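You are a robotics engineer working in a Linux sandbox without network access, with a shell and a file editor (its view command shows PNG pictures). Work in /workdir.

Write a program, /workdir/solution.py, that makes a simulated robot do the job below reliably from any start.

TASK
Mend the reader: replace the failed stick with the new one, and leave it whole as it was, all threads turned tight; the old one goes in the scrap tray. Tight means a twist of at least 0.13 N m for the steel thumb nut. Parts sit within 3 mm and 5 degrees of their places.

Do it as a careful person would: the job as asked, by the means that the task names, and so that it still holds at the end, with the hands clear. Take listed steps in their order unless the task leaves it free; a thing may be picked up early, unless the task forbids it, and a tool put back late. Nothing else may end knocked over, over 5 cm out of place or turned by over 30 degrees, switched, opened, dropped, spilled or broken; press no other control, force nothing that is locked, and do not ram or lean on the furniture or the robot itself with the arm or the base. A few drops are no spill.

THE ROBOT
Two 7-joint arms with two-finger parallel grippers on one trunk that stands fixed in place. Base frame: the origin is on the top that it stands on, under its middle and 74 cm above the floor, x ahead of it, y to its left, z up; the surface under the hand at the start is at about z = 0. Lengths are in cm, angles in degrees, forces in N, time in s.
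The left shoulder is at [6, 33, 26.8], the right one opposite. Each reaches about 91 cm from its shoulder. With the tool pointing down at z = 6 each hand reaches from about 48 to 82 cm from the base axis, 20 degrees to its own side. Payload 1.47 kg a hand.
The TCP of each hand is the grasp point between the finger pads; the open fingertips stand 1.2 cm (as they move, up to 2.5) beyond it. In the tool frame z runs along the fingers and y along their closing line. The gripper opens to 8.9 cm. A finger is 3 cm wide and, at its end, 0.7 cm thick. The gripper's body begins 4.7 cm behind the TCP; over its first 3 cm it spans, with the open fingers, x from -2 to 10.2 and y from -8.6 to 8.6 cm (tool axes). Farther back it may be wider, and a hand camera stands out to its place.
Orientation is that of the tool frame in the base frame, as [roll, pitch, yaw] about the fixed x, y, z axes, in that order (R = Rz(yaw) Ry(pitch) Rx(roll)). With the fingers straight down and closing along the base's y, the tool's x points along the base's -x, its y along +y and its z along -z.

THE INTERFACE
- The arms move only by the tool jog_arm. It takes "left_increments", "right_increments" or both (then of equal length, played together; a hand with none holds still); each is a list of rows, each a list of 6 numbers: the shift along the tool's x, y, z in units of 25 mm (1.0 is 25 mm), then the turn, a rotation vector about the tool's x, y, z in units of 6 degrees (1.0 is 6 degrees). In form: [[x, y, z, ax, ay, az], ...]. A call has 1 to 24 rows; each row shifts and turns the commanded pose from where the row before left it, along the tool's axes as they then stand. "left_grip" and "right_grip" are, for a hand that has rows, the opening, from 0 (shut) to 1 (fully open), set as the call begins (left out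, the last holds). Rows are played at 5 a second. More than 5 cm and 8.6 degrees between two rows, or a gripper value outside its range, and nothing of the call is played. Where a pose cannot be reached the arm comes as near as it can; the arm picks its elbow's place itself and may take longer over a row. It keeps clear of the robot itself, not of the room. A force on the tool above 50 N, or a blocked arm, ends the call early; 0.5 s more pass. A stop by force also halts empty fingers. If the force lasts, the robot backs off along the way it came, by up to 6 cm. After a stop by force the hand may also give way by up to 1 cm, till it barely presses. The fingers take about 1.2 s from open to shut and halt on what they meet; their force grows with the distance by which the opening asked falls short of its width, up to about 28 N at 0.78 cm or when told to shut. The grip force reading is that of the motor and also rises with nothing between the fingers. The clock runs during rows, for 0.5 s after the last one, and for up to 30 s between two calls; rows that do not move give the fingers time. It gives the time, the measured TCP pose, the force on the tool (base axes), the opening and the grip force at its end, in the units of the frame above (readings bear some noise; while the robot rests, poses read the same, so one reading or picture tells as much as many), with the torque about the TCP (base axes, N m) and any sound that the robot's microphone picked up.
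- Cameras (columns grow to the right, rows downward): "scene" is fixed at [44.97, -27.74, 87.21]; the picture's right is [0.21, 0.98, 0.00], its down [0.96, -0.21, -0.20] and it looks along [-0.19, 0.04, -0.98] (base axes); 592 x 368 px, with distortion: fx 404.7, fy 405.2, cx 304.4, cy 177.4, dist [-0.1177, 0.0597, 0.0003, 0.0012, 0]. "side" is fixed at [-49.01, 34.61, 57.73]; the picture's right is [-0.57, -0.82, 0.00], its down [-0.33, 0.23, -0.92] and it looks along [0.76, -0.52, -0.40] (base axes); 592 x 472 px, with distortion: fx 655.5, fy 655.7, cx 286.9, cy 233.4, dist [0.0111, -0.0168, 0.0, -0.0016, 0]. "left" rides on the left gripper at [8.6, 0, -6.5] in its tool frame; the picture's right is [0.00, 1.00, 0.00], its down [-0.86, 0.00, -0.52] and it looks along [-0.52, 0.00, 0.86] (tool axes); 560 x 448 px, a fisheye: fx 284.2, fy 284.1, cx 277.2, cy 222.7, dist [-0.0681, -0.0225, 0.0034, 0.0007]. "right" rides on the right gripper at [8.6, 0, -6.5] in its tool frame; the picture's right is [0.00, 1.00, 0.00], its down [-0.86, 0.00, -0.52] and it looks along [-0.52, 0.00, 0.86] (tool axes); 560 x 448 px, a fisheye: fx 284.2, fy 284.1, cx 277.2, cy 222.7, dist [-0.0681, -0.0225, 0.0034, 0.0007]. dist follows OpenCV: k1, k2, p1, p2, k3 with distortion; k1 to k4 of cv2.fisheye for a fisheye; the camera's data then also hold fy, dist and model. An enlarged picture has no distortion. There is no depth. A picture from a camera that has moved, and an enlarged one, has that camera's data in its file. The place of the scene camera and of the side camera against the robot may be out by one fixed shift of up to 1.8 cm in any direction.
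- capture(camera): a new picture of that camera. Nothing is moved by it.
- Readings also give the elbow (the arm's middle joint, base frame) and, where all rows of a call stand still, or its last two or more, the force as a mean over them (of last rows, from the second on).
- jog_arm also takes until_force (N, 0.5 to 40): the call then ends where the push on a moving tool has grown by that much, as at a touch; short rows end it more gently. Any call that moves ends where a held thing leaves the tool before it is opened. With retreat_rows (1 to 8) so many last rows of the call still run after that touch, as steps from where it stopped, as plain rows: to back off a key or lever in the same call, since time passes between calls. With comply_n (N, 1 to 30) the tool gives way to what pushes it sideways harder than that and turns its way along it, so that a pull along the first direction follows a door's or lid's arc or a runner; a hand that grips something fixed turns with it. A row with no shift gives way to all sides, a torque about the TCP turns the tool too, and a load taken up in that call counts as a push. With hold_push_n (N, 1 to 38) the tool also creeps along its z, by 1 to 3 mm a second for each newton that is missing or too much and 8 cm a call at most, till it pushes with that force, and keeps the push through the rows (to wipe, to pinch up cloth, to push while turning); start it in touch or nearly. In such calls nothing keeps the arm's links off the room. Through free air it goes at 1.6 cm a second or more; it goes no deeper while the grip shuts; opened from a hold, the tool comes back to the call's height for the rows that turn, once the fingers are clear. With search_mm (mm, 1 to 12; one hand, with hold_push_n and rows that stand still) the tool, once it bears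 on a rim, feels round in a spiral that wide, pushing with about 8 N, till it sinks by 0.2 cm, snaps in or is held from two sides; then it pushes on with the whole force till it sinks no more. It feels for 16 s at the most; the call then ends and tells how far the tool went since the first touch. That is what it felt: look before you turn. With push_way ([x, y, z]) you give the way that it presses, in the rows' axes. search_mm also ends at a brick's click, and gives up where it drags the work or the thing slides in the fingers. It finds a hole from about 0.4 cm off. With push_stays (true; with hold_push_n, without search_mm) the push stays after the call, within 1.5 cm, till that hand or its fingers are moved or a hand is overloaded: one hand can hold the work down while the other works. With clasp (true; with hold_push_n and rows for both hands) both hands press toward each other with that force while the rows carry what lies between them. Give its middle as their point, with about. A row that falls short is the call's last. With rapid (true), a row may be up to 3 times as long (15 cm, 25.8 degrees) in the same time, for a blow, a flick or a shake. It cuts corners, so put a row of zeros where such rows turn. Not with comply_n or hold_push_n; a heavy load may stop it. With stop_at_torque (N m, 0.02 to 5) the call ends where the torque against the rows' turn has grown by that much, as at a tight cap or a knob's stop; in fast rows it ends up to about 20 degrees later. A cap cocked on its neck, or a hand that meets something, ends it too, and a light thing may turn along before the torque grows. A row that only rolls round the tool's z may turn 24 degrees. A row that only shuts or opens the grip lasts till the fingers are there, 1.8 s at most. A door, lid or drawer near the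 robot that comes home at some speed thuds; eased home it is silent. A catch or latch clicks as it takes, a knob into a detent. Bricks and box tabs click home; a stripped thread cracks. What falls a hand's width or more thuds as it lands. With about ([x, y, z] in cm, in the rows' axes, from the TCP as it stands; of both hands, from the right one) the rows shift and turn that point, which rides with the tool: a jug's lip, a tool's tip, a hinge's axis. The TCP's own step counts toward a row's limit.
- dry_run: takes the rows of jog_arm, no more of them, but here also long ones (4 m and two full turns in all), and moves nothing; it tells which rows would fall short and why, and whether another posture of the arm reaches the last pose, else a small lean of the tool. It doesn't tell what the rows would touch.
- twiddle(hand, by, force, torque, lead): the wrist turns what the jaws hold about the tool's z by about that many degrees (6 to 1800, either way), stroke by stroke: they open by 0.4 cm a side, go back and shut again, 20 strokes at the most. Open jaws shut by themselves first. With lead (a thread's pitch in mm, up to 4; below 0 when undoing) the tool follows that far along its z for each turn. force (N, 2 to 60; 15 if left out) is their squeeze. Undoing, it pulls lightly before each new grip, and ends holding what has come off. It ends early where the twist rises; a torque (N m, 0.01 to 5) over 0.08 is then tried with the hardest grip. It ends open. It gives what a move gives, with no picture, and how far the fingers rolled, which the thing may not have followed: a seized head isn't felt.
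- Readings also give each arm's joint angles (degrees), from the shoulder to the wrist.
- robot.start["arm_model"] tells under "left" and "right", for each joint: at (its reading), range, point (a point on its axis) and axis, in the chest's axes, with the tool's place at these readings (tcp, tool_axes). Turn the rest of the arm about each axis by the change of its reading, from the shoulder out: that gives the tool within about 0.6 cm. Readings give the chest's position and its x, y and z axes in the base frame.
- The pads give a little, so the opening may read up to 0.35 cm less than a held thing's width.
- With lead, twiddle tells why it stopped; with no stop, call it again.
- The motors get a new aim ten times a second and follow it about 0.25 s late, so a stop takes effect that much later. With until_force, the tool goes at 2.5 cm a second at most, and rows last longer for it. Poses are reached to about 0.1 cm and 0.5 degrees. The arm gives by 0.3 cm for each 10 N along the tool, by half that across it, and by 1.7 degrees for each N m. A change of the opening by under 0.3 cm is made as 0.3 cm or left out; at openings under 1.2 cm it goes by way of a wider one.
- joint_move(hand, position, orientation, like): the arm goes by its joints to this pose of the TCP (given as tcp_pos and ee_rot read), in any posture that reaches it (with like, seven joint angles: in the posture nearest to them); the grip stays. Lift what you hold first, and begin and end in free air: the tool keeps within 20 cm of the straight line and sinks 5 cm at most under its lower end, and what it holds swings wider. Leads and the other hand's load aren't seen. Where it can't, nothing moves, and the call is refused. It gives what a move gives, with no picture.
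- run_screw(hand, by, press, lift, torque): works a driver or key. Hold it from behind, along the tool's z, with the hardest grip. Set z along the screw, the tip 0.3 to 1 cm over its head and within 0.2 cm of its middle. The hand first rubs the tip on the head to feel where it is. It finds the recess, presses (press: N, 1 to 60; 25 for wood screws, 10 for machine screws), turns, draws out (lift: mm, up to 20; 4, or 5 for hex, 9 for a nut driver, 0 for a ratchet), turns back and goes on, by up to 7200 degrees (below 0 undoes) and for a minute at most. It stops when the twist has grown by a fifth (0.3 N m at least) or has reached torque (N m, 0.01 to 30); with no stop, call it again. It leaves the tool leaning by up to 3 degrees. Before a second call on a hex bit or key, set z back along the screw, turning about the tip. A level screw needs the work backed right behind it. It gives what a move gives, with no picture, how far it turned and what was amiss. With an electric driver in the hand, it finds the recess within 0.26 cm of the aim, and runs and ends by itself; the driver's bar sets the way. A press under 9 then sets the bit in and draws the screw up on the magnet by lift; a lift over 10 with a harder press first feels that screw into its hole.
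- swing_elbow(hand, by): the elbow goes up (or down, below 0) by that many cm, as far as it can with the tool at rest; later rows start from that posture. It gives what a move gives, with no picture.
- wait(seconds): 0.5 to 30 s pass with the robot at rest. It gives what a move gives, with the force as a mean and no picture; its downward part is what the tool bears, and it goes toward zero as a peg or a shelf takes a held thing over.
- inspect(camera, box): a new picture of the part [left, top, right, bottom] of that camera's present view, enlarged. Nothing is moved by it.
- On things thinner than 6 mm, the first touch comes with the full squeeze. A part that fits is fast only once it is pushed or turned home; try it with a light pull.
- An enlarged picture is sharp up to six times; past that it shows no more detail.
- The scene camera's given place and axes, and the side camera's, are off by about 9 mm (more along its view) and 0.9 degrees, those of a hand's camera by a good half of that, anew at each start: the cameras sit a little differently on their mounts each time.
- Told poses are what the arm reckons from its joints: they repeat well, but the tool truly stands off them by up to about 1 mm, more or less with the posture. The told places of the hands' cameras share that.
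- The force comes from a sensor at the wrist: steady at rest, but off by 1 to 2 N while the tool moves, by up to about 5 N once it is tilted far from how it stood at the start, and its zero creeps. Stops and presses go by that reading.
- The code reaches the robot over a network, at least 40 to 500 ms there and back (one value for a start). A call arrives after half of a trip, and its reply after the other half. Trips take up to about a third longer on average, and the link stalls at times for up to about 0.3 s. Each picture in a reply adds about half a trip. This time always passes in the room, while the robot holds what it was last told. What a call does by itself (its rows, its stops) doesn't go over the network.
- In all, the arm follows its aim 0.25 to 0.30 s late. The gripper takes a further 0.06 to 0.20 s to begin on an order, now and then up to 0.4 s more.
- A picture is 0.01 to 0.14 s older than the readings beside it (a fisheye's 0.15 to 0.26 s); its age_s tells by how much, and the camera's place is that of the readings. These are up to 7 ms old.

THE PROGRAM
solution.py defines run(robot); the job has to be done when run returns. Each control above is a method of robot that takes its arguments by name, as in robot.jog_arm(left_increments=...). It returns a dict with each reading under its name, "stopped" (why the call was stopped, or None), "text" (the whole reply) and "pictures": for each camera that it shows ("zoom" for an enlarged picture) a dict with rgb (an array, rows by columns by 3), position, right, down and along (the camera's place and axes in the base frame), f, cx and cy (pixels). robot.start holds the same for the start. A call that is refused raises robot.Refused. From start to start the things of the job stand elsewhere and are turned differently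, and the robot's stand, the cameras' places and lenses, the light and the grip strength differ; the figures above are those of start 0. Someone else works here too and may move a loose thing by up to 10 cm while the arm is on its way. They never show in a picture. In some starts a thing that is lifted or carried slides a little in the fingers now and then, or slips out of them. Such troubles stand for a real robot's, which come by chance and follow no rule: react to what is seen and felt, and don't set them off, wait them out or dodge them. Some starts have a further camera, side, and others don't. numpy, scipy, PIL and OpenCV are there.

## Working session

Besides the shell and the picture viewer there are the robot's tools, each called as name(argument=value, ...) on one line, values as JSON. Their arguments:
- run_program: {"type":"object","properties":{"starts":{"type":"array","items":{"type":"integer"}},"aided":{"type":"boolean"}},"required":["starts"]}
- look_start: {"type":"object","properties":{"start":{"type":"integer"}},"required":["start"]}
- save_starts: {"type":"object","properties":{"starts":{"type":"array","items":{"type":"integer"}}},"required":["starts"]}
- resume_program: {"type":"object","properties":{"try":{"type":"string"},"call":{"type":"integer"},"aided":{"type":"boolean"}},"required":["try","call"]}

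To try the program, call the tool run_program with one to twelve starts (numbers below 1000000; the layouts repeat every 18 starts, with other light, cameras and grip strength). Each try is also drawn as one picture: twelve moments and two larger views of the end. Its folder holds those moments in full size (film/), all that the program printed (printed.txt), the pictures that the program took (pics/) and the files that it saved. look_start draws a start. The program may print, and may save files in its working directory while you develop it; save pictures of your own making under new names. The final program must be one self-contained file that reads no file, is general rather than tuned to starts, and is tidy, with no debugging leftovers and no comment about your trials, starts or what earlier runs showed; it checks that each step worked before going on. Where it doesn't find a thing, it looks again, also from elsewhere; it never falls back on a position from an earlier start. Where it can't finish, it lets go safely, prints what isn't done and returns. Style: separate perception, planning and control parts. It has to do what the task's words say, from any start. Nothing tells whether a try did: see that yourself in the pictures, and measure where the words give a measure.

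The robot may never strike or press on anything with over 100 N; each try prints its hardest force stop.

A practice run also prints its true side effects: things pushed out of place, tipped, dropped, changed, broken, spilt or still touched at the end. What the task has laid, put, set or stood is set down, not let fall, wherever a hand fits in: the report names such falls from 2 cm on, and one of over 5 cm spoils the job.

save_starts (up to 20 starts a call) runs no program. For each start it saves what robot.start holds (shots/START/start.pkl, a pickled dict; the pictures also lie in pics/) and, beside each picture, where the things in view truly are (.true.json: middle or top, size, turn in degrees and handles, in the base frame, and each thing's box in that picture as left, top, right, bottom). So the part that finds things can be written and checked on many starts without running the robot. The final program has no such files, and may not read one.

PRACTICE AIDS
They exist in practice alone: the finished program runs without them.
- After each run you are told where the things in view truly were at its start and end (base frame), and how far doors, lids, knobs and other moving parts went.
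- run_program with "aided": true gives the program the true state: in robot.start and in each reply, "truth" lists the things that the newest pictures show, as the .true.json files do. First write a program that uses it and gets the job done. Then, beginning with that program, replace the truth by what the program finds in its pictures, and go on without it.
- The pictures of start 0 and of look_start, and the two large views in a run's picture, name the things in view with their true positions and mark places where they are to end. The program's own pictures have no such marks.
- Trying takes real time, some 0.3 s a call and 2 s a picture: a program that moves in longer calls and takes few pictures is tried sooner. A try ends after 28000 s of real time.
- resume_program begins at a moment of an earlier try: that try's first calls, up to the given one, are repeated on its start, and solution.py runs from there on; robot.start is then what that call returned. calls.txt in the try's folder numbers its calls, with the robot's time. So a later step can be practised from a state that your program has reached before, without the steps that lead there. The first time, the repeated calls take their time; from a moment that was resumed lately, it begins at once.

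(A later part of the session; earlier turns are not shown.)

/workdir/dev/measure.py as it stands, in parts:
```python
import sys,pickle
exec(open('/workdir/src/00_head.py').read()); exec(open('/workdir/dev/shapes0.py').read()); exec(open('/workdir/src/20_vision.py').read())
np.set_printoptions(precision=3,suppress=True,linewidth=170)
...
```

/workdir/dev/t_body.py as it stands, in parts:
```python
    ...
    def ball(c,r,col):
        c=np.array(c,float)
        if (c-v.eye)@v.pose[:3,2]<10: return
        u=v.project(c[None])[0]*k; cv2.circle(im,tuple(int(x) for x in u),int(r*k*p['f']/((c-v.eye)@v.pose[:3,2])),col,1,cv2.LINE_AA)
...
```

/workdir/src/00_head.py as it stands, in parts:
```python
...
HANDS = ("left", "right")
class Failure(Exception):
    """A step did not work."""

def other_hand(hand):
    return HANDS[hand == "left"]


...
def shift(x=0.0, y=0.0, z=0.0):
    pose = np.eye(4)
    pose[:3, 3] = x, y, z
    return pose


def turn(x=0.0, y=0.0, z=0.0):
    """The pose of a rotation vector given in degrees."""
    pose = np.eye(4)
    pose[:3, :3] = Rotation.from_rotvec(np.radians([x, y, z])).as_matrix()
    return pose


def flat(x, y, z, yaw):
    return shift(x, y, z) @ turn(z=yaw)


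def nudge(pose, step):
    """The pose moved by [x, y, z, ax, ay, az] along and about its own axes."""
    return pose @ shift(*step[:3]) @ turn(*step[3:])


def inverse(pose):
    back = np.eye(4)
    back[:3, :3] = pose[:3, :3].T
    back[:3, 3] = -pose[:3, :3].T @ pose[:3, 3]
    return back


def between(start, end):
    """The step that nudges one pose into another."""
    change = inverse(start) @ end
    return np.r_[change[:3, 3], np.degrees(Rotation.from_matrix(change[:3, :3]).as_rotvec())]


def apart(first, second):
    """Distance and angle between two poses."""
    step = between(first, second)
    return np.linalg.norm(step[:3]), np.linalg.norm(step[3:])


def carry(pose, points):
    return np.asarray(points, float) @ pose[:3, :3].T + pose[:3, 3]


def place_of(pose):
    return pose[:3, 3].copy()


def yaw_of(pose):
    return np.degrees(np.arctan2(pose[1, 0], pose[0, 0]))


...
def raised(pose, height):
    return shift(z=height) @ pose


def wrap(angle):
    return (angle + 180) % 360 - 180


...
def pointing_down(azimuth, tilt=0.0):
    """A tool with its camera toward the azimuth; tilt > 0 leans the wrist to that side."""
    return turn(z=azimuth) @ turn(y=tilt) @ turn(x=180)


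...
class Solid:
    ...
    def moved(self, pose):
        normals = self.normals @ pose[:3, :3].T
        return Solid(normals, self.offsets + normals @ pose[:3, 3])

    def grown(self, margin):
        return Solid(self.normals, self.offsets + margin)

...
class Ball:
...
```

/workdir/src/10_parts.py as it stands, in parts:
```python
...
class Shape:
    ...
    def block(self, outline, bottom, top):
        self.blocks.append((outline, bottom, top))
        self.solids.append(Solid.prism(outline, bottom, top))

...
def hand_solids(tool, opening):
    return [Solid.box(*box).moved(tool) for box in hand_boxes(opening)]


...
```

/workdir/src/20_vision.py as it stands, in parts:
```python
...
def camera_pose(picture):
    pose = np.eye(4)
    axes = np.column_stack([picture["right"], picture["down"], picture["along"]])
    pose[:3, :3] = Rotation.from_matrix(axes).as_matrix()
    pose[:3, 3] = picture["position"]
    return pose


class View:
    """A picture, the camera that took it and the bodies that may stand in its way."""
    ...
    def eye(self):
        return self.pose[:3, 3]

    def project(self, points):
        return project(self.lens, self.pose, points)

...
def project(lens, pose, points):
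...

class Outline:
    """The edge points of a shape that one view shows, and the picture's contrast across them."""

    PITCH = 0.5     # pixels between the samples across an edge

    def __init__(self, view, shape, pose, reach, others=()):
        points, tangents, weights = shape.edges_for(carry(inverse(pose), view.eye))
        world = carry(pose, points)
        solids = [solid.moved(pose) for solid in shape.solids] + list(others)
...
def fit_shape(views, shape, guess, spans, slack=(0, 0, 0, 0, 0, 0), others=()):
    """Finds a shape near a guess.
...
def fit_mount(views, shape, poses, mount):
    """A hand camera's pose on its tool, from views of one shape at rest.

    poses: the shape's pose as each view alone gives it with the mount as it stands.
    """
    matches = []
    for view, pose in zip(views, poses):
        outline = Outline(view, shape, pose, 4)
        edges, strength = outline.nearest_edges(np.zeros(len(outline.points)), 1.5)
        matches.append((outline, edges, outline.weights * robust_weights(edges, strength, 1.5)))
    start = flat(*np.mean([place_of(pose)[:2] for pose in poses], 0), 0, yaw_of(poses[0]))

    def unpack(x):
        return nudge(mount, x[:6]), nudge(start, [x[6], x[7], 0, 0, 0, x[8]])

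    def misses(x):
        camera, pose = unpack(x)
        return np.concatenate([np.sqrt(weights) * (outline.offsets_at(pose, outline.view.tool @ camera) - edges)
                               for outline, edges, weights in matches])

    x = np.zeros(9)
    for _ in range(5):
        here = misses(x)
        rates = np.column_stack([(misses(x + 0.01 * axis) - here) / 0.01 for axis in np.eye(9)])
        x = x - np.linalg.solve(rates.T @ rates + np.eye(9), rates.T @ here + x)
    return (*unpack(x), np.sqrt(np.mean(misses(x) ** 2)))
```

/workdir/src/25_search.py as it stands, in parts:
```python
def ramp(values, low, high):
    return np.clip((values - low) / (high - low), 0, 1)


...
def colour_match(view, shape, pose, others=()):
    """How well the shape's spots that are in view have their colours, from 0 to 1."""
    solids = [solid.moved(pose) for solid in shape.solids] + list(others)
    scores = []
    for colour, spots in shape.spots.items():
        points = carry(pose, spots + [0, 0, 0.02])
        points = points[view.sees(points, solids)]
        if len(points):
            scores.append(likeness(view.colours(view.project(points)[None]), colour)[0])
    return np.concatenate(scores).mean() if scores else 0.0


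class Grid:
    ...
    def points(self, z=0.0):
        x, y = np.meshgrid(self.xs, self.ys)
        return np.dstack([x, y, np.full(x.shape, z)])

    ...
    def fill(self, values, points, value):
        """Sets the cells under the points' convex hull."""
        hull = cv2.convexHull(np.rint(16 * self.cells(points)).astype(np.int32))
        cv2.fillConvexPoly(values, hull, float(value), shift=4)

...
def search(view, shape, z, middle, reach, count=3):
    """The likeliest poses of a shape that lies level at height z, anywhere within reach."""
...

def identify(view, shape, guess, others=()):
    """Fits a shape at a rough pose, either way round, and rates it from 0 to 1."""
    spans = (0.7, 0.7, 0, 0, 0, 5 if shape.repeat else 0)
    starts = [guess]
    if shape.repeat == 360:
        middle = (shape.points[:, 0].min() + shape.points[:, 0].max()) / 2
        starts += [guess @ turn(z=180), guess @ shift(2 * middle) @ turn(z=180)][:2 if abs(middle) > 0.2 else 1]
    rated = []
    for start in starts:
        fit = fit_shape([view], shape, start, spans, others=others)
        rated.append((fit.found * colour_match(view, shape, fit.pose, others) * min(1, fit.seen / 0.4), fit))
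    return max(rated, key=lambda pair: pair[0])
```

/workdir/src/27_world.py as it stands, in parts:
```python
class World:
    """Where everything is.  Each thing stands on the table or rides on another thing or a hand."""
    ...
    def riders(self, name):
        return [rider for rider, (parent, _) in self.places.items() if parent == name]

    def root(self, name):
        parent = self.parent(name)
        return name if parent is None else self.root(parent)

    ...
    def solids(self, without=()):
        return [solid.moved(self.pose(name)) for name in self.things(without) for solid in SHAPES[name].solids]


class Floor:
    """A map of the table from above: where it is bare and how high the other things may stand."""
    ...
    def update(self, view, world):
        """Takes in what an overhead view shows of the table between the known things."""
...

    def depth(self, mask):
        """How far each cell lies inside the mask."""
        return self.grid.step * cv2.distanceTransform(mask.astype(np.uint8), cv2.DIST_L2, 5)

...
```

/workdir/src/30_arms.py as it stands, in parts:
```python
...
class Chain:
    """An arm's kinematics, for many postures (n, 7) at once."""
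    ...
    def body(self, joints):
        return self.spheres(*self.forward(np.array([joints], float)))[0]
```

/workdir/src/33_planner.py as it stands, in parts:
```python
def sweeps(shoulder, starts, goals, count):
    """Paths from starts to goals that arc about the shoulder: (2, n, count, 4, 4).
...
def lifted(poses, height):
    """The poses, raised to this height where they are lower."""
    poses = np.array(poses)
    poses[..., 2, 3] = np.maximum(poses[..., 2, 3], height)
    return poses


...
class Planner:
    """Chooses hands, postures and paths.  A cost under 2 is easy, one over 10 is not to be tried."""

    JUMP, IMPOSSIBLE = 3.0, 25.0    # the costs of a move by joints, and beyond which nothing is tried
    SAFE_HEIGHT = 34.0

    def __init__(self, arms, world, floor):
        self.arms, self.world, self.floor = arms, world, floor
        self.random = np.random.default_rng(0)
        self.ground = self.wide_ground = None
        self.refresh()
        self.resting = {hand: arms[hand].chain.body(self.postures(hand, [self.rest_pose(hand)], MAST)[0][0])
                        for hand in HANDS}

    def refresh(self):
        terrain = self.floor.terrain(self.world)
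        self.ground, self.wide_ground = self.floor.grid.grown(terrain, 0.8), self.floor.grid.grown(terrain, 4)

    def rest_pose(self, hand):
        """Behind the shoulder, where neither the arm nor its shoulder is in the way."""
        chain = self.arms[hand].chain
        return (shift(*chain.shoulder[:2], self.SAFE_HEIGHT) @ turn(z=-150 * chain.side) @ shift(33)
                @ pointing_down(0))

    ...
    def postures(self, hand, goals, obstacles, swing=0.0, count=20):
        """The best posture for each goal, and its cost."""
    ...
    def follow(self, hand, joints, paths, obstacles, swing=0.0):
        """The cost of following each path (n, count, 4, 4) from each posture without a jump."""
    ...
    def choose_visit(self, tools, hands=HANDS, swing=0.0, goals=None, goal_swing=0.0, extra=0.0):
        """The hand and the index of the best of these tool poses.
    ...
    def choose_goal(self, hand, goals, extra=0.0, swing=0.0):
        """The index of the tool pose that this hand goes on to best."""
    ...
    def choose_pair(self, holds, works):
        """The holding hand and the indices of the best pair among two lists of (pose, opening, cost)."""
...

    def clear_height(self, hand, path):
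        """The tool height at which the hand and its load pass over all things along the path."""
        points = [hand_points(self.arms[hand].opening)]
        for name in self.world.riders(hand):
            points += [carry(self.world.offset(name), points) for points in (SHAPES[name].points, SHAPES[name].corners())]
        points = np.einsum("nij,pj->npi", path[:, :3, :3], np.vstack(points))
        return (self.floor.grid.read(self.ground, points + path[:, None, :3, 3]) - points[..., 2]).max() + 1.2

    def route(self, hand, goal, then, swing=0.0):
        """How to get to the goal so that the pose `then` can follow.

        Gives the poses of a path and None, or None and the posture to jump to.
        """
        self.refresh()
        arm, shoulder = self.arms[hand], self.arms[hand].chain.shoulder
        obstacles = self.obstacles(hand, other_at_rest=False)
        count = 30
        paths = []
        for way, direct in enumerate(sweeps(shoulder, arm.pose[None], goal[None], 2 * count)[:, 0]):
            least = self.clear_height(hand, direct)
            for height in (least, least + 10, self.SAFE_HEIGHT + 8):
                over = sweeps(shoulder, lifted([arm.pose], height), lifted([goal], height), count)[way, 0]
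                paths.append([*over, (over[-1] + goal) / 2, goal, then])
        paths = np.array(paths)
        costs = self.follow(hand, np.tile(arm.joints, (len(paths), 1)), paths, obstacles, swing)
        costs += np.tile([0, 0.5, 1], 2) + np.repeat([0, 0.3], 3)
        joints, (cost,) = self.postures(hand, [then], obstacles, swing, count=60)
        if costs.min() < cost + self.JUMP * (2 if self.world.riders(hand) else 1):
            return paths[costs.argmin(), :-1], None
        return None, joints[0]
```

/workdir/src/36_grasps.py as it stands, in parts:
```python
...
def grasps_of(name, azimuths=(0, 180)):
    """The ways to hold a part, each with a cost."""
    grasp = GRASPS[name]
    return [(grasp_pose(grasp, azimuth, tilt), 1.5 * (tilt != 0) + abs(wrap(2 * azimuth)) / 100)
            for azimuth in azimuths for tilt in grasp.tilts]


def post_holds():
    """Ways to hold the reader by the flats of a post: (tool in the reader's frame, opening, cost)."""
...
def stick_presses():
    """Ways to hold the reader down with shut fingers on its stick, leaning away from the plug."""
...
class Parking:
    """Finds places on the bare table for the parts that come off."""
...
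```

```bash
cd /workdir && python3 - <<'E'
s=open('src/20_vision.py').read()
s=s.replace("nudge(start, [x[6], x[7], 0, 0, 0, x[8]])","nudge(start, [x[6], x[7], 0, *x[8:]])").replace("x = np.zeros(9)","x = np.zeros(11)").replace("np.eye(9)","np.eye(11)")
s=s.replace('''class Outline:''','''class Camera:
    """Takes whole or enlarged pictures with one of the robot's cameras."""

    def __init__(self, robot, name):
        picture = robot.start["pictures"][name]
        self.robot, self.name = robot, name
        self.first = View(picture, camera_pose(picture))

    def view(self, pose, screens, points=None, tool=None):
        """A view from this pose, enlarged to the points if there are any."""
        if points is None:
            return View(self.robot.capture(camera=self.name)["pictures"][self.name], pose, screens, tool)
        size = self.first.size
        pixels = np.clip(project(self.first.lens, pose, points), 0, size)
        low, high = pixels.min(0), pixels.max(0)
        half = np.minimum(max((high - low)[0] / 2, (high - low)[1] / 1.6, 45) * np.array([1, 0.8]), size / 2 - 1)
        middle = np.clip((low + high) / 2, half, size - half)
        box = [int(value) for value in (*(middle - half), *(middle + half))]
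        return View(self.robot.inspect(camera=self.name, box=box)["pictures"]["zoom"], pose, screens, tool)


class Outline:''')
open('src/20_vision.py','w').write(s)
s=open('src/25_search.py').read()
a=s.index('def identify')
s=s[:a]+'''def identify(view, shape, guess, others=(), slack=(0, 0, 0, 0, 0, 0)):
    """Fits a shape at a rough pose, either way round, and rates it from 0 to 1."""
    spans = (0.8, 0.8, 0, 0, 0, 5 if shape.repeat else 0)
    starts = [guess]
    if shape.repeat == 360:
        middle = (shape.points[:, 0].min() + shape.points[:, 0].max()) / 2
        starts += [guess @ turn(z=180), guess @ shift(2 * middle) @ turn(z=180)][:2 if abs(middle) > 0.2 else 1]
    rated = []
    for start in starts:
        fit = fit_shape([view], shape, start, spans, slack, others)
        colour = colour_match(view, shape, fit.pose, others)
        rated.append((fit.found * ramp(colour, 0.1, 0.7) * min(1, fit.seen / 0.2), fit))
    return max(rated, key=lambda pair: pair[0])


def around(pose, x, y, top):
    """The corners of a box that stands about a pose."""
    return carry(pose, list(itertools.product((-x, x), (-y, y), (0, top))))


def frame_of(shape, pose, margin):
    """Points that frame a shape with a margin."""
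    corners = shape.corners()
    return around(pose, *np.abs(corners[:, :2]).max(0) + margin, corners[:, 2].max())
'''
s=s.replace("    return np.concatenate(scores).mean() if scores else 0.0","    return np.concatenate(scores).mean() if scores else 0.4")
open('src/25_search.py','w').write(s)
s=open('src/33_planner.py').read()
a=s.index('    def route(')
s=s[:a]+'''    def route(self, hand, goal, then, swing=0.0):
        """How to get to the goal so that the pose `then` can follow.

        Gives the poses of a path, or None where a jump is better, and the posture for a jump.
        """
        self.refresh()
        arm, shoulder = self.arms[hand], self.arms[hand].chain.shoulder
        obstacles = self.obstacles(hand, other_at_rest=False)
        arcs = []
        for way, direct in enumerate(sweeps(shoulder, arm.pose[None], goal[None], 50)[:, 0]):
            least = self.clear_height(hand, direct)
            arcs += [sweeps(shoulder, lifted([arm.pose], height), lifted([goal], height), 37)[way, 0]
                     for height in (least, least + 10, self.SAFE_HEIGHT + 8)]
        paths = np.array([[*arc[::2], (arc[-1] + goal) / 2, goal, then] for arc in arcs])
        costs = self.follow(hand, np.tile(arm.joints, (len(paths), 1)), paths, obstacles, swing)
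        costs += np.tile([0, 0.7, 1.4], 2) + np.repeat([0, 0.5], 3)
        (posture,), (cost,) = self.postures(hand, [then], obstacles, swing, count=60)
        if costs.min() > cost + self.JUMP * (2 if self.world.riders(hand) else 1):
            return None, posture
        arc = arcs[costs.argmin()]
        rows = np.sum([np.divide(apart(*pair), (3.2, 7)) for pair in zip(arc, arc[1:])], 0).max()
        arc = arc[::next((skip for skip in (36, 18, 12, 9, 6, 4, 3, 2) if 36 / skip >= rows), 1)]
        return [arc[0], *arc, arc[-1], goal], posture
'''
open('src/33_planner.py','w').write(s)
s=open('src/00_head.py').read()
s=s.replace('''def other_hand''','''class Dropped(Failure):
    """A part has left the fingers."""


def other_hand''')
open('src/00_head.py','w').write(s)
E
cat > src/40_arm.py <<'E'


# ======================================================================================
# Control
# ======================================================================================

STILL, UP = np.zeros(6), np.array([0.0, 0.0, 1.0])


class Arm:
    """One arm with its gripper and camera."""

    ROW_UNITS, FULL_OPENING = np.array([2.5, 2.5, 2.5, 6, 6, 6]), 8.9

    def __init__(self, robot, name, world):
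        self.robot, self.name, self.world = robot, name, world
        self.chain = Chain(robot.start["arm_model"][name], robot.start["chest position"])
        self.camera = Camera(robot, name)
        self.at_rest = False
        self.read(robot.start)
        self.mount = inverse(self.pose) @ self.camera.first.pose

    def read(self, reply):
        self.pose = shift(*reply[f"{self.name}_tcp_pos"])
        self.pose[:3, :3] = Rotation.from_euler("xyz", reply[f"{self.name}_ee_rot"], degrees=True).as_matrix()
        self.joints = np.array(reply[f"{self.name}_joint angles"])
        self.force, self.torque = np.array(reply[f"{self.name}_force"]), np.array(reply[f"{self.name}_wrist_torque"])
        self.opening = reply[f"{self.name}_grip_width"]
        self.heard = reply.get("heard")
        self.world.put(self.name, self.pose)

    @property
    def load(self):
        """The name of the part in the fingers, if any."""
        return next(iter(self.world.riders(self.name)), None)

    def call(self, control, **arguments):
        try:
            reply = getattr(self.robot, control)(**arguments)
        except self.robot.Refused as refusal:
            raise Failure(f"the robot refused a move ({refusal})") from refusal
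        self.read(reply)
        return reply["stopped"]

    def jog(self, steps, opening=None, **options):
        """Plays steps along the tool's axes; gives the reason if they were cut short."""
        options[f"{self.name}_increments"] = (np.array(steps) / self.ROW_UNITS).tolist()
        if opening is not None:
            options[f"{self.name}_grip"] = float(np.clip(opening / self.FULL_OPENING, 0, 1))
        stopped = self.call("jog_arm", **options)
        self.feel_load(stopped)
        return stopped

    def feel_load(self, stopped):
        """Raises Dropped if the fingers have closed where the load was."""
        name = self.load
        if name and stopped:
            self.call("wait", seconds=0.6)
        if name and abs(self.opening - GRASPS[name].width) > 0.4:
            pose = self.world.pose(name)
            self.world.put(name, flat(*place_of(pose)[:2], 0, yaw_of(pose)))
            raise Dropped(f"the {name} slipped out of the fingers")

    def grip(self, opening):
        self.jog([STILL], opening)

    def glide(self, poses, pace=3.5, opening=None, **options):
        """Goes straight through the poses at so many cm a row; a pose given twice is a short halt."""
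        steps, here = [], self.pose
        for pose in poses:
            distance, angle = apart(here, pose)
            count = int(max(distance / pace, angle / 7.5)) + 1
            way, rotation = (place_of(pose) - place_of(here)) / count, between(here, pose)[3:] / count
            for _ in range(count):
                steps.append(np.r_[way @ here[:3, :3], rotation])
                here = nudge(here, steps[-1])
        steps.append(STILL)
        for first in range(0, len(steps), 24):
            stopped = self.jog(steps[first:first + 24], opening, **options)
            if stopped:
                return stopped
        return None

    def is_at(self, pose, distance=0.6, angle=2.5):
        return bool(np.all(np.less(apart(self.pose, pose), (distance, angle))))

    def move(self, *poses, pace=3.5):
        """Goes through free air."""
        stopped = self.glide(poses, pace)
        if stopped or not self.is_at(poses[-1], 1.5, 5):
            raise Failure(f"the {self.name} arm did not get there ({stopped or 'out of reach'})")

    def settle(self, pose, tolerance=0.03):
        """Makes up for the small errors of a move."""
        for _ in range(4):
            if self.is_at(pose, tolerance, 0.25):
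                return
            self.move(pose, pace=1.5)

    def feel(self, pose, force, pace):
        """Goes toward a pose until it touches something; tells whether it did."""
        return self.glide([pose], pace, until_force=force) is not None

    def rise(self, height, pace=1.5):
        self.move(raised(self.pose, height), pace=pace)

    def jump(self, pose, posture):
        """Goes by the joints, which can change the arm's posture."""
        angles = Rotation.from_matrix(pose[:3, :3]).as_euler("xyz", degrees=True)
        self.feel_load(self.call("joint_move", hand=self.name, position=place_of(pose).tolist(),
                                 orientation=angles.tolist(), like=np.asarray(posture).tolist()))

    def step_along(self, way, length):
        return np.r_[length * way @ self.pose[:3, :3], 0, 0, 0]

    def urge(self, way, limit, travel):
        """Pushes or pulls bit by bit; true once it clicks or has come so far with little force."""
        rest, start = self.force, place_of(self.pose)
        for _ in range(30):
            stopped = self.jog([self.step_along(way, 0.07)] * 2 + [STILL])
            resistance = (rest - self.force) @ way
            if self.heard:
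                return True
            if stopped or resistance > limit or (place_of(self.pose) - start) @ way > travel:
                return not stopped and resistance < 4
        return False

    def ease(self, rest):
        """Gives way until the force on the tool is back near this reading."""
        for _ in range(10):
            push = self.force - rest
            if np.linalg.norm(push) < 2.5:
                return
            self.jog([self.step_along(push, 0.012)] * 2 + [STILL])


class Mover:
    """Brings the hands from place to place."""

    def __init__(self, robot):
        self.world, self.floor = World(), Floor()
        self.arms = {hand: Arm(robot, hand, self.world) for hand in HANDS}
        self.planner = Planner(self.arms, self.world, self.floor)

    def travel(self, arm, goal, then=None, swing=0.0):
        """Goes over all things to the goal, in a posture from which the pose `then` can follow."""
        path, posture = self.planner.route(arm.name, goal, goal if then is None else then, swing)
        arm.at_rest = False
        if path is not None and not arm.glide(path, 2.2 if arm.load else 3.5) and arm.is_at(goal):
            return
        height = self.planner.SAFE_HEIGHT
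        arm.glide([lifted(arm.pose, height)])
        arm.jump(lifted(goal, height), posture)
        arm.move(goal)

    def rest(self, arm):
        if not arm.at_rest:
            self.travel(arm, self.planner.rest_pose(arm.name))
            arm.at_rest = True

    def use(self, hand):
        """Gets the other arm out of the way."""
        self.rest(self.arms[other_hand(hand)])
        return self.arms[hand]
E
cat > src/43_scout.py <<'E'


class Scout(Mover):
    """Looks for things, moving the cameras where it must."""

    SURE = 0.5      # the rating from which a thing counts as seen
    READER_SLACK = (0, 0, 0.15, 0.3, 0.3, 0)

    def __init__(self, robot):
        super().__init__(robot)
        self.overhead = Camera(robot, "scene")
        self.overhead_pose = self.overhead.first.pose

    def view(self, arm, points=None):
        """A view from a hand, or from the overhead camera if there is no arm."""
        if arm is None:
            spheres = np.vstack([MAST[:-1]] + [each.chain.body(each.joints) for each in self.arms.values()])
            return self.overhead.view(self.overhead_pose, [Ball(ball[:3], ball[3] + 1.5) for ball in spheres], points)
        other = self.arms[other_hand(arm.name)]
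        screens = [solid.grown(0.15) for solid in hand_solids(arm.pose, arm.opening)[:5]]
        if not other.at_rest:
            screens += [solid.grown(0.3) for solid in hand_solids(other.pose, other.opening)]
        return arm.camera.view(arm.pose @ arm.mount, screens, points, arm.pose)

    def rate(self, arm, name, guess, focus=None):
        """Looks closely for a thing at about this pose; gives the rating and the pose seen."""
        world = self.world
        shape = world.shape(name)
        view = self.view(arm, frame_of(shape, guess, 1.2) if focus is None else around(focus, 6.5, 4.2, 1))
        slack = self.READER_SLACK if name == "reader" and arm else STILL
        rating, fit = identify(view, shape, guess, world.solids(without=[name, *world.riders(name)]), slack)
        return rating, fit.pose

    def spot(self, arm, name, middle, reach, heights=(0.0,)):
        """Searches a whole picture for a thing and notes where it is; tells whether it was found."""
        view, shape = self.view(arm), self.world.shape(name)
        for height in heights:
            for guess in search(view, shape, height, middle, reach):
                rating, pose = self.rate(arm, name, guess)
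                if rating > self.SURE:
                    if shape.repeat < 360:      # of the ways round that look alike, keep the nearest
                        change = wrap(yaw_of(self.world.pose(name)) - yaw_of(pose))
                        pose = pose @ turn(z=180 * (abs(change) > 90) if shape.repeat else change)
                    self.world.put(name, pose)
                    return True
        return False

    def find(self, arm, name):
        """Looks for a thing that is not where it was: nearby, from higher up, then all over the table."""
        last = self.world.pose(name)
        for height in (0, 20, 28):
            if arm.pose[2, 3] < height:
                arm.glide([lifted(arm.pose, height)])
            if self.spot(arm, name, place_of(last), 14, heights=(last[2, 3],)):
                return
        self.discover(name)

    def discover(self, name):
        """Searches the whole table, from above and then with the free hands."""
        for arm in self.arms.values():
            self.rest(arm)
        if self.spot(None, name, (32, -20), 48):
            return
        for arm in (arm for arm in self.arms.values() if not arm.load):
            for bearing, azimuth in ((-35, 60), (20, -100), (20, 90), (65, -110), (65, 60)):
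                station = shift(*arm.chain.shoulder[:2], 30) @ turn(z=bearing * arm.chain.side) @ shift(32)
                self.travel(self.use(arm.name), station @ pointing_down(azimuth * arm.chain.side))
                if self.spot(arm, name, place_of(station), 26):
                    return
        raise Failure(f"the {name} is nowhere to be seen")

    def locate(self, arm, name, focus=None):
        """Notes where a thing, with all that rides on it, is now; true if about where it was thought."""
        name = self.world.root(name)
        before = self.world.pose(name)
        height = 0.0 if name == "reader" else before[2, 3]
        rating, pose = self.rate(arm, name, flat(*place_of(before)[:2], height, yaw_of(before)), focus)
        if rating < self.SURE:
            self.find(arm, name)
            return False
        self.world.put(name, pose)
        distance, angle = apart(before, pose)
        return distance < 1.3 and angle < 8

    def refit(self, arm, name, spans):
        """Looks how a part sits on its parent or in the fingers; tells whether it was seen there."""
        world, shape = self.world, SHAPES[name]
        guess, parent = world.pose(name), world.parent(name)
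        view = self.view(arm, frame_of(shape, guess, 0.6))
        fit = fit_shape([view], shape, guess, spans, (0.03, 0.03, 0.03, 0.3, 0.3, 0.3 * bool(shape.repeat)),
                        world.solids(without=[name]))
        if fit.found < self.SURE:
            return False
        world.put(name, inverse(world.pose(parent)) @ fit.pose, parent)
        return True

    def map_table(self):
        self.floor.update(self.view(None), self.world)

    def align_overhead(self):
        """Corrects the overhead camera's place by the reader, which the hands have measured."""
        measured = self.world.pose("reader")
        if self.spot(None, "reader", place_of(measured), 5):
            self.overhead_pose = shift(*place_of(measured) - place_of(self.world.pose("reader"))) @ self.overhead_pose
        self.world.put("reader", measured)

    def calibrate(self, arm):
        """Finds how the hand's camera sits on the hand, from five views of the reader."""
        for _ in range(4):
            stations = self.planner.calibration_poses(arm.name, self.world.pose("reader"))
            self.travel(arm, raised(stations[0], 6), stations[0])
            if not self.spot(arm, "reader", place_of(self.world.pose("reader")), 7):
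                self.find(arm, "reader")
                continue
            shape, pose = self.world.shape("reader"), self.world.pose("reader")
            views, poses = [], []
            for station in self.planner.calibration_poses(arm.name, pose):
                self.travel(arm, station)
                view = self.view(arm, frame_of(shape, pose, 1.5))
                fit = fit_shape([view], shape, pose, (1.6, 1.6, 1.2, 0, 0, 2.5), (0, 0, 0, 1, 1, 0))
                if fit.found > self.SURE:
                    views.append(view)
                    poses.append(fit.pose)
            if len(views) >= 4:
                mount, pose, miss = fit_mount(views, shape, poses, arm.mount)
                if miss < 0.9:
                    arm.mount = mount
                    self.world.put("reader", pose)
                    return
        raise Failure(f"the {arm.name} camera could not be calibrated")
E
python3 - <<'E'
s=open('/workdir/src/33_planner.py').read()
s=s.replace('''    def clear_height(''','''    def calibration_poses(self, hand, reader):
        """Five tool poses over the reader, spread in roll and place, that the hand reaches with ease."""
        self.refresh()
        outward = place_of(reader)[:2] - self.arms[hand].chain.shoulder[:2]
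        reach = np.linalg.norm(outward)
        middle = place_of(reader)[:2] + outward / reach * np.clip(np.clip(reach, 34, 60) - reach, -8, 8)
        pattern = [shift(y=aside) @ pointing_down(roll) for roll, aside in ((-60, 0), (-10, 6), (0, 0), (10, -6), (60, 0))]
        bearing = np.degrees(np.arctan2(outward[1], outward[0]))
        sets = np.array([[flat(*middle, 14, bearing + azimuth) @ pose for pose in pattern] for azimuth in (0, -45, 45)])
        costs = self.postures(hand, np.concatenate(sets), self.obstacles(hand))[1].reshape(len(sets), -1)
        return sets[(costs.max(1) + [0, 0.5, 0.5]).argmin()]

    def clear_height(''')
open('/workdir/src/33_planner.py','w').write(s)
E
cat > src/46_handler.py <<'E'


class Handler(Scout):
    """Takes parts, carries them and sets them down."""

    HOVER = 4.5     # how far over its work a hand stops to look
    TRIES = ((0, 0), (0.1, 0), (-0.1, 0), (0, 0.1), (0, -0.1))

    def __init__(self, robot):
        super().__init__(robot)
        self.parking = Parking(self.arms, self.world, self.floor)

    def reach_for(self, name, places=None, swing=0.0, place_swing=0.0):
        """Brings an open hand over a part and measures it; gives the arm and the grasp.

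        places: gives the poses, with their costs, one of which the part has to go to next.
        """
        world = self.world
        for _ in range(5):
            free_yaw = not SHAPES[name].repeat and world.root(name) != "reader"
            options = [(turn(z=yaw), *grasp) for yaw in range(0, 360, 30 if free_yaw else 360)
                       for grasp in grasps_of(name)]
            poses, costs = places() if places else (None, None)
            hand, index = self.planner.choose_visit(
                [world.pose(name) @ spin @ grasp for spin, grasp, _ in options], swing=swing,
                goals=(lambda k: (poses @ options[k][1], costs)) if places else None, goal_swing=place_swing,
                extra=np.array([cost for _, _, cost in options]))
            spin, grasp, _ = options[index]
            world.put(name, world.offset(name) @ spin, world.parent(name))
            arm, tool = self.use(hand), world.pose(name) @ grasp
            arm.grip(GRASPS[name].opening)
            self.travel(arm, raised(tool, self.HOVER), tool, swing)
            if self.locate(arm, name, world.pose(name) if world.root(name) == "reader" else None):
                return arm, grasp
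        raise Failure(f"the {name} does not stay where it is seen")

    def come_down(self, arm, tool, way=UP):
        """Brings the fingers round a part, from that side; tells whether they got there freely."""
        above = shift(*2.4 * way) @ tool
        if arm.feel(above, 6, 0.5):
            return False
        arm.settle(above, 0.05)
        arm.feel(tool, 5, 0.4)
        if not arm.is_at(tool, 0.25):
            return False
        arm.settle(tool, 0.06)
        return True

    def close_on(self, arm, grasp):
        """Shuts the fingers hard; tells whether they hold something of the grasp's width."""
        arm.grip(grasp.width - 1)
        return abs(arm.opening - grasp.width) < 0.25

    def attach(self, arm, name):
        """Notes that the part is in the fingers, which have centred it and turned it square."""
        held = inverse(arm.pose) @ self.world.pose(name)
        square = turn(y=np.degrees(np.arctan2(held[0, 2], held[2, 2]))) @ turn(z=0 if held[1, 1] > 0 else 180)
        self.world.put(name, shift(held[0, 3], 0, held[2, 3]) @ square, arm.name)

    def release(self, arm, parent=None):
        name = arm.load
        pose = self.world.pose(name)
        if parent is None:
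            self.world.put(name, flat(*place_of(pose)[:2], 0, yaw_of(pose)))
        else:
            self.world.put(name, inverse(self.world.pose(parent)) @ pose, parent)
        arm.grip(GRASPS[name].opening)

    def take(self, name, places, place_swing=0.0):
        """Picks a part up; gives the arm that has it."""
        world = self.world
        for _ in range(4):
            arm, grasp = self.reach_for(name, places, place_swing=place_swing)
            parent, offset = world.parent(name), world.offset(name)
            if self.come_down(arm, world.pose(name) @ grasp) and self.close_on(arm, GRASPS[name]):
                rest, tool = arm.force, arm.pose
                self.attach(arm, name)
                if self.draw_out(arm, rest):
                    return arm
                arm.feel(tool, 8, 0.3)
                world.put(name, offset, parent)
            arm.grip(GRASPS[name].opening)
            arm.rise(self.HOVER)
        raise Failure(f"the {name} could not be picked up")

    def draw_out(self, arm, rest):
        """Lifts the load straight up; tells whether it came alone."""
        arm.feel(raised(arm.pose, 2.2), 9, 0.25)
        if rest[2] - arm.force[2] > 3.8:
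            return False
        return True

    def carry_to(self, arm, places, target=None, swing=0.0):
        """Carries the load over one of its places and checks the target and the load.

        Gives the index of that place.
        """
        world, name = self.world, arm.load
        for _ in range(5):
            poses, costs = places()
            tools = poses @ inverse(world.offset(name))
            index = self.planner.choose_goal(arm.name, tools, costs, swing)
            hover = raised(tools[index], 3.0 if target else 2.0)
            if target and SHAPES[name].radius > 6:      # a long part would hide the target
                sides = np.array([hover @ shift(y=aside) for aside in (-7, 7)])
                hover = sides[self.planner.choose_goal(arm.name, sides)]
                hover = lifted(hover, self.planner.clear_height(arm.name, hover[None]))
            self.travel(arm, hover, tools[index], swing)
            focus = poses[index] if target == "reader" and SHAPES[name].radius < 6 else None
            if target is None or self.locate(arm, target, focus):
                self.check_load(arm)
                return index
        raise Failure(f"the {target} does not stay where it is seen")

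    def check_load(self, arm):
        """Measures how the load sits in the fingers, in which it may have slid."""
        for spans in ((0.4, 0, 0.3, 0, 5, 0), (1.2, 0, 0.8, 0, 16, 0)):
            if self.refit(arm, arm.load, spans):
                return

    def height_over(self, arm, pose):
        return (inverse(pose) @ self.world.pose(arm.load))[2, 3]

    def set_down(self, arm, pose):
        """Lowers the load until it stands at this pose; tells whether it does."""
        tool = pose @ inverse(self.world.offset(arm.load))
        arm.settle(raised(tool, self.height_over(arm, pose)), 0.15)
        if not arm.feel(raised(tool, 0.5), 5, 0.4):
            arm.feel(raised(tool, -0.4), 3.5, 0.1)
        return self.height_over(arm, pose) < 0.35

    def thread_on(self, arm, pose, depth):
        """Lowers the load onto studs or into a hole that it meets so far above this pose."""
        for x, y in self.TRIES:
            tool = pose @ shift(x, y) @ inverse(self.world.offset(arm.load))
            arm.settle(raised(tool, depth + 0.35))
            arm.feel(raised(tool, depth - 0.5), 4.5, 0.09)
            if self.height_over(arm, pose) < depth - 0.25:
                return True
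            arm.rise(0.5)
        return False

    def transfer(self, name, places, put, place_swing=0.0, arm=None):
        """Takes a part, unless an arm has it already, and has it put; starts over if it is dropped."""
        for _ in range(4):
            try:
                return put(arm or self.take(name, places, place_swing))
            except Dropped as drop:
                print(f"{drop}; looking for it")
                self.after_drop(name)
                arm = None
        raise Failure(f"the {name} keeps slipping out")

    def after_drop(self, name):
        arm = next(arm for arm in self.arms.values() if not arm.at_rest)
        arm.grip(GRASPS[name].opening)
        self.find(arm, name)

    def park(self, name):
        """Moves a part from the reader to the bare table."""
        places = lambda: self.parking.places(name)

        def put(arm):
            for _ in range(3):
                self.map_table()
                poses, costs = places()
                pose = poses[self.carry_to(arm, lambda: (poses, costs))]
                if self.set_down(arm, pose):
                    self.release(arm)
                    return arm.rise(self.HOVER)
                arm.rise(self.HOVER)
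                self.floor.block(carry(pose, SHAPES[name].corners()))
            raise Failure(f"no bare place was found for the {name}")

        self.transfer(name, places, put)
E
```

```text
(no output)
```

```bash
cd /workdir && python3 - <<'E'
s=open('src/46_handler.py').read()
a=s.index('    def attach('); b=s.index('    def release(')
s=s[:a]+'''    def attach(self, arm, name, tool):
        """Notes that the fingers shut on the part at this tool pose, which centred and squared it."""
        held = inverse(tool) @ self.world.pose(name)
        square = turn(y=np.degrees(np.arctan2(held[0, 2], held[2, 2]))) @ turn(z=0 if held[1, 1] > 0 else 180)
        self.world.put(name, shift(held[0, 3], 0, held[2, 3]) @ square, arm.name)

'''+s[b:]
s=s.replace('''                self.attach(arm, name)
                if self.draw_out(arm, rest):
                    return arm
''','''                self.attach(arm, name, tool)
                arm.feel(raised(tool, 2.2), 9, 0.25)
                if rest[2] - arm.force[2] < 3.8:    # more would be the reader, caught on the part
                    return arm
''')
a=s.index('    def draw_out('); b=s.index('    def carry_to(')
s=s[:a]+s[b:]
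s=s.replace("                self.map_table()\n","")
s=s.replace("hover = raised(tools[index], 3.0 if target else 2.0)","hover = raised(tools[index], 3.0)")
open('src/46_handler.py','w').write(s)
s=open('src/27_world.py').read()
s=s.replace('''    def depth(self''','''    def block(self, points):
        """Notes that something stands under these points."""
        layer = np.zeros(self.grid.shape, np.float32)
        self.grid.fill(layer, points, 1)
        self.clutter |= layer > 0

    def depth(self''')
open('src/27_world.py','w').write(s)
s=open('src/33_planner.py').read()
s=s.replace('''        return (self.floor.grid.read(self.ground, points + path[:, None, :3, 3]) - points[..., 2]).max() + 1.2''','''        ground = np.maximum(self.floor.grid.read(self.ground, points + path[:, None, :3, 3]), self.STRAY_HEIGHT)
        return (ground - points[..., 2]).max() + 1.0''').replace("    SAFE_HEIGHT = 34.0\n","    SAFE_HEIGHT = 34.0              # over everything on the table\n    STRAY_HEIGHT = 2.4              # of a loose thing that may have been moved unseen\n")
open('src/33_planner.py','w').write(s)
E
cat > src/50_job.py <<'E'


# ======================================================================================
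# The job
# ======================================================================================

class Job(Handler):
    SWING = 23.5        # how far the jaws may roll to each side beside the hood
    TIGHT = 0.2         # N m; the task asks for 0.13 at least

    def __init__(self, robot):
        super().__init__(robot)
        self.seats = dict(SEATS)

    def steps(self):
        first, second = NUTS
        return [("find the reader, the new stick and the tray", self.survey),
                ("undo the first nut", lambda: self.unscrew(first)),
                ("put the first nut aside", lambda: self.park(first)),
                ("undo the second nut", lambda: self.unscrew(second)),
                ("put the second nut aside", lambda: self.park(second)),
                ("take the hood off", lambda: self.park("hood")),
                ("take the heat sink off", lambda: self.park("heat sink")),
                ("look into the reader", self.look_inside),
                ("pull the plug", self.pull_plug),
                ("draw the old stick from its socket", self.unseat_stick),
                ("put the old stick in the tray", self.scrap_stick),
                ("lay the new stick in", self.lay_stick),
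                ("push the new stick home", self.seat_stick),
                ("push the plug in", self.fit_plug),
                ("put the heat sink on", lambda: self.fit_cover("heat sink")),
                ("put the hood on", lambda: self.fit_cover("hood")),
                ("put the first nut on", lambda: self.fit_nut(first)),
                ("tighten the first nut", lambda: self.tighten(first)),
                ("put the second nut on", lambda: self.fit_nut(second)),
                ("tighten the second nut", lambda: self.tighten(second)),
                ("check the work", self.check)]

    def seat(self, name):
        return self.world.pose("reader") @ self.seats[name]

    # ---- finding things

    def survey(self):
        world = self.world
        for name in ("reader", "tray", "new stick"):
            world.put(name, shift(z=-500))
        for name in SEATS.keys() - {"new stick"}:
            world.put(name, SEATS[name], "reader")
        self.discover("reader")
        self.map_table()
        for hand in HANDS[::-1]:
            self.calibrate(self.use(hand))
        self.rest(self.arms[HANDS[0]])
        self.align_overhead()
        self.discover("tray")
        self.discover("new stick")
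        self.floor.clear()
        self.map_table()

    def look_over(self, name):
        """Looks at a thing from straight above; gives the arm that did."""
        for _ in range(4):
            pose = self.world.pose(name)
            tools = [flat(*place_of(pose)[:2], 12, yaw_of(pose)) @ pointing_down(roll) for roll in range(0, 360, 45)]
            hand, index = self.planner.choose_visit(tools)
            arm = self.use(hand)
            self.travel(arm, tools[index])
            if self.locate(arm, name):
                return arm
        raise Failure(f"the {name} does not stay where it is seen")

    def look_inside(self):
        """Only the open reader shows at which end its socket is."""
        before = self.world.pose("reader")
        self.look_over("reader")
        if apart(before, self.world.pose("reader"))[1] > 90:
            for name in ("heat sink", "hood", *NUTS):
                self.seats[name] = turn(z=180) @ self.seats[name]

    # ---- nuts

    def grab_nut(self, nut, way):
        """Puts open jaws round a nut, rolled back for a stroke; gives the arm and that pose."""
        for _ in range(3):
            arm, grasp = self.reach_for(nut, swing=self.SWING)
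            start = self.seat(nut) @ grasp @ turn(z=-way * self.SWING)
            if self.come_down(arm, start):
                return arm, start
            arm.rise(self.HOVER)
        raise Failure(f"the fingers can't get round the {nut}")

    def stroke(self, arm, way, rows=2, squeeze=0.4, **options):
        """Shuts the jaws and rolls them through one stroke; way 1 tightens and -1 undoes."""
        roll = [0, 0, 0, 0, 0, way * 2 * self.SWING / rows]
        stopped = arm.jog([STILL] + [roll] * rows, NUT_GRASP.width - squeeze, **options)
        if abs(arm.opening - NUT_GRASP.width) > 0.3:
            raise Failure("the nut is not between the fingers")
        return stopped

    def swing_back(self, arm, start):
        roll = np.clip(between(arm.pose, start)[5] / 2, -24, 24)
        arm.jog([STILL] + [[0, 0, 0, 0, 0, roll]] * 2, NUT_GRASP.width + 0.6)

    def unscrew(self, nut):
        arm, start = self.grab_nut(nut, -1)
        for count in range(1, 80):
            self.stroke(arm, -1)
            if count >= 42 and count % 3 == 0 and self.comes_free(arm):
                arm.grip(NUT_GRASP.opening)
                arm.rise(self.HOVER)
                self.world.put(nut, raised(self.seats[nut], THREAD_LENGTH), "reader")
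                return
            self.swing_back(arm, start)
        raise Failure(f"the {nut} does not come off its thread")

    @staticmethod
    def comes_free(arm):
        """Pulls lightly at what the jaws hold, and lets it down again."""
        rest, lift = arm.force, arm.step_along(UP, 0.13)
        arm.jog([lift, lift, STILL, STILL])
        pull = rest[2] - arm.force[2]
        arm.jog([-lift, -lift])
        return pull < 1.6

    def fit_nut(self, nut):
        def places():
            return np.array([raised(self.seat(nut), THREAD_LENGTH)]), 0.0

        def put(arm):
            for _ in range(3):
                self.carry_to(arm, places, "reader", self.SWING)
                pose = places()[0][0]
                if self.thread_on(arm, pose, STUD_TOP - pose[2, 3]) and self.bring_down(arm, pose):
                    self.release(arm, "reader", raised(self.seats[nut], THREAD_LENGTH))
                    return arm.rise(self.HOVER)
            raise Failure(f"the {nut} does not go onto its stud")

        self.transfer(nut, places, put, self.SWING)

    def tighten(self, nut):
        arm, start = self.grab_nut(nut, 1)
        rest = arm.torque
        for count in range(70):
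            if count < 28:
                stopped = self.stroke(arm, 1, stop_at_torque=self.TIGHT)
            else:
                stopped = self.stroke(arm, 1, rows=12, squeeze=0.9, stop_at_torque=self.TIGHT)
            print("TIGHTEN", count, stopped, arm.torque - rest, between(start, arm.pose).round(2))
            if stopped:
                arm.call("wait", seconds=0.6)
                print("AT REST", arm.torque - rest, between(start, arm.pose).round(2))
                break
            self.swing_back(arm, start)
        arm.grip(NUT_GRASP.opening)
        arm.rise(self.HOVER)
        self.world.put(nut, self.seats[nut], "reader")

    # ---- covers

    def fit_cover(self, name):
        def places():
            return np.array([self.seat(name)]), 0.0

        def put(arm):
            for _ in range(3):
                self.carry_to(arm, places, "reader")
                pose = self.seat(name)
                if self.thread_on(arm, pose, STUD_TOP - pose[2, 3]) and self.bring_down(arm, pose):
                    self.release(arm, "reader", self.seats[name])
                    return arm.rise(self.HOVER)
            raise Failure(f"the {name} does not go onto the studs")

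        self.transfer(name, places, put)

    # ---- work with two hands

    def take_places(self, holds, works):
        """Brings one hand near a hold on the reader and the other near its work on it.

        Gives the holding arm, its tool pose, the working arm and its pose in the reader's frame.
        """
        world = self.world
        for _ in range(4):
            hand, *chosen = self.planner.choose_pair(*[[(world.pose("reader") @ pose, *rest) for pose, *rest in options]
                                                       for options in (holds, works)])
            holder, worker = self.use(hand), self.arms[other_hand(hand)]
            hold, work = holds[chosen[0]], works[chosen[1]]
            if self.stand_by(holder, *hold[:2]):
                tool = world.pose("reader") @ hold[0]
                if self.stand_by(worker, *work[:2]):
                    return holder, tool, worker, work[0]
            self.stand_back(holder, worker)
        raise Failure("the reader does not stay where it is seen")

    def stand_by(self, arm, pose, opening):
        tool = self.world.pose("reader") @ pose
        arm.grip(opening)
        self.travel(arm, tool @ shift(z=-5.5), tool)
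        return self.locate(arm, "reader")

    def stand_back(self, holder, worker):
        """Draws the free hands back along their fingers, and sends the holding one away."""
        for arm in (worker, holder):
            if not arm.at_rest and not arm.load:
                arm.move(arm.pose @ shift(z=-8), pace=1.5)
        self.rest(holder)

    def join_in(self, worker, work, grasp):
        """Grips with the second hand once the first has its hold; tells whether that went well."""
        if not self.locate(worker, "reader", self.world.pose("reader") @ work):
            return False
        tool = self.world.pose("reader") @ work
        return self.come_down(worker, tool, -tool[:3, 2]) and self.close_on(worker, grasp)

    def press_down(self, arm, tool, force):
        """Leans shut fingers on the reader; the push stays until the hand is moved."""
        above = raised(tool, 0.7)
        if arm.feel(above, 6, 0.5):
            return False
        arm.settle(above, 0.08)
        arm.feel(raised(tool, -0.4), 4, 0.15)
        if not arm.is_at(tool, 0.4):
            return False
        return not arm.jog([STILL] * 8, hold_push_n=force, push_way=(-UP @ arm.pose[:3, :3]).tolist(), push_stays=True)

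    def pull_plug(self):
        grasp = GRASPS["plug"]
        works = [(SEATS["plug"] @ turn(z=yaw) @ pose, grasp.opening, cost + abs(yaw) / 40)
                 for yaw in (0, -25, 25) for pose, cost in grasps_of("plug")]
        for force in (25, 32, 36):
            holder, hold, worker, work = self.take_places(stick_presses(), works)
            if self.press_down(holder, hold, force) and self.join_in(worker, work, grasp):
                rest, tool = worker.force, worker.pose
                if worker.urge(UP, 0.6 * force + 5, 1.2):
                    worker.feel(raised(tool, 1.6), 8, 0.2)
                if rest[2] - worker.force[2] < 3.5 and abs(worker.opening - grasp.width) < 0.25:
                    self.attach(worker, "plug", tool)
                else:
                    worker.ease(rest)
            if not worker.load:
                worker.grip(grasp.opening)
            self.stand_back(holder, worker)
            if worker.load:
                return self.park_plug(worker)
        raise Failure("the plug does not come out")

    def park_plug(self, arm):
        """The plug can't stand on its pin, so it is stood in the bore of a nut."""
        def places():
            return np.array([self.world.pose(nut) @ flat(0, 0, NUT_HEIGHT, yaw) for nut, yaw in choices]), 0.0

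        def put(arm):
            for _ in range(3):
                index = self.carry_to(arm, places, [nut for nut, _ in choices])
                pose = places()[0][index]
                if self.thread_on(arm, pose, PIN_LENGTH) and self.bring_down(arm, pose):
                    self.release(arm, choices[index][0], shift(z=NUT_HEIGHT))
                    return arm.rise(self.HOVER)
            raise Failure("the plug can't be put down")

        choices = list(itertools.product(NUTS, range(0, 360, 45)))
        self.transfer("plug", places, put, arm=arm)

    def fit_plug(self):
        def places():
            return np.array([self.seat("plug") @ turn(z=yaw) for yaw in (0, -20, 20)]), np.array([0, 0.5, 0.5])

        def put(arm):
            for _ in range(3):
                pose = places()[0][self.carry_to(arm, places, "reader")]
                pose = self.seat("plug") @ turn(z=yaw_of(pose) - yaw_of(self.seat("plug")))
                if self.thread_on(arm, pose, 0.7):
                    rest = arm.force
                    clicked = arm.urge(-UP, 30, self.height_over(arm, pose) + 0.3)
                    print("PLUG", clicked, arm.heard, arm.force - rest, self.height_over(arm, pose))
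                    arm.ease(rest)
                    self.release(arm, "reader", self.seats["plug"])
                    return arm.rise(self.HOVER)
            raise Failure("the plug does not go into its hole")

        self.transfer("plug", places, put)

    def slide_stick(self, name, way, travel):
        """Pushes (way 1) or pulls (-1) the stick in the bay while the other hand holds the reader."""
        works = [(self.world.offset(name) @ shift(-0.1) @ pose, STICK_GRASP.opening, cost)
                 for pose, cost in grasps_of(name)]
        holder, hold, worker, work = self.take_places(post_holds(), works)
        if (self.come_down(holder, hold, -hold[:3, 2]) and self.close_on(holder, POST_GRASP)
                and self.join_in(worker, work, STICK_GRASP)):
            rest, along = worker.force, way * self.world.pose("reader")[:3, 0]
            if way > 0:
                worker.jog([worker.step_along(UP, -0.08)])
            clicked = worker.urge(along, 32, travel)
            print("SLIDE", clicked, worker.heard, worker.force - rest)
            worker.ease(rest)
        worker.grip(STICK_GRASP.opening)
        holder.grip(POST_GRASP.opening)
        self.stand_back(holder, worker)
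        self.measure_stick(worker, name)

    def measure_stick(self, arm, name):
        """How far the stick lies behind its seat."""
        seat = self.seats[name]
        self.world.put(name, seat @ shift(-STICK_TRAVEL / 2), "reader")
        self.locate(arm, "reader")
        if not self.refit(arm, name, (0.7, 0, 0.2, 0, 2, 0)):
            raise Failure(f"the {name} is not in the bay")
        self.locate(arm, "reader")
        print("STICK", between(seat, self.world.offset(name)).round(2))

    def stick_gap(self, name):
        return self.seats[name][0, 3] - self.world.offset(name)[0, 3]

    def unseat_stick(self):
        self.measure_stick(self.look_over("reader"), "old stick")
        for _ in range(3):
            if self.stick_gap("old stick") > STICK_TRAVEL - 0.1:
                return
            self.slide_stick("old stick", -1, STICK_TRAVEL - self.stick_gap("old stick"))
        if self.stick_gap("old stick") < STICK_TRAVEL - 0.15:
            raise Failure("the old stick does not leave its socket")

    def seat_stick(self):
        for _ in range(3):
            self.slide_stick("new stick", 1, self.stick_gap("new stick") + 0.6)
            if self.stick_gap("new stick") < 0.12:
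                self.world.put("new stick", self.seats["new stick"], "reader")
                return
        raise Failure("the new stick does not go home")

    # ---- sticks

    def scrap_stick(self):
        def places():
            return np.array([self.world.pose("tray") @ flat(x, 0, TRAY_FLOOR, yaw) @ shift(0.28) for x, yaw in choices]), \
                np.array([abs(x) / 2 for x, _ in choices])

        def put(arm):
            for _ in range(3):
                pose = places()[0][self.carry_to(arm, places, "tray")] if False else None
                index = self.carry_to(arm, places, "tray")
                if self.set_down(arm, places()[0][index]):
                    self.release(arm, "tray")
                    return arm.rise(self.HOVER)
                arm.rise(self.HOVER)
            raise Failure("the old stick does not come down in the tray")

        choices = list(itertools.product((0, -1.2, 1.2), (0, 180)))
        self.transfer("old stick", places, put)

    def lay_stick(self):
        def places():
            return np.array([self.seat("new stick") @ shift(-STICK_TRAVEL - 0.04)]), 0.0

        def put(arm):
            for _ in range(3):
                self.carry_to(arm, places, "reader")
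                pose = places()[0][0]
                if self.thread_on(arm, pose, 0.5) and self.bring_down(arm, pose):
                    self.release(arm, "reader")
                    return arm.rise(self.HOVER)
            raise Failure("the new stick does not go into the bay")

        self.transfer("new stick", places, put)

    # ---- the end

    def check(self):
        arm = self.look_over("reader")
        for arm in self.arms.values():
            self.rest(arm)

    def let_go(self):
        """Sets down what is still held and takes the hands away."""
        for arm in self.arms.values():
            try:
                if arm.load:
                    name = arm.load
                    poses, costs = self.parking.places(name)
                    self.set_down(arm, poses[self.carry_to(arm, lambda: (poses, costs))])
                    self.release(arm)
                if not arm.at_rest:
                    arm.grip(arm.opening + 1.2)
                    arm.glide([arm.pose @ shift(z=-8)], 1.0)
            except Failure as trouble:
                print(f"The {arm.name} hand could not be cleared: {trouble}.")


def run(robot):
    job = Job(robot)
    steps = job.steps()
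    for index, (label, step) in enumerate(steps):
        try:
            step()
        except Failure as trouble:
            print(f"Could not {label}: {trouble}.")
            job.let_go()
            print("Not done: " + "; ".join(label for label, _ in steps[index:]) + ".")
            return
    print("The reader is mended.")
E
```

```text
(no output)
```

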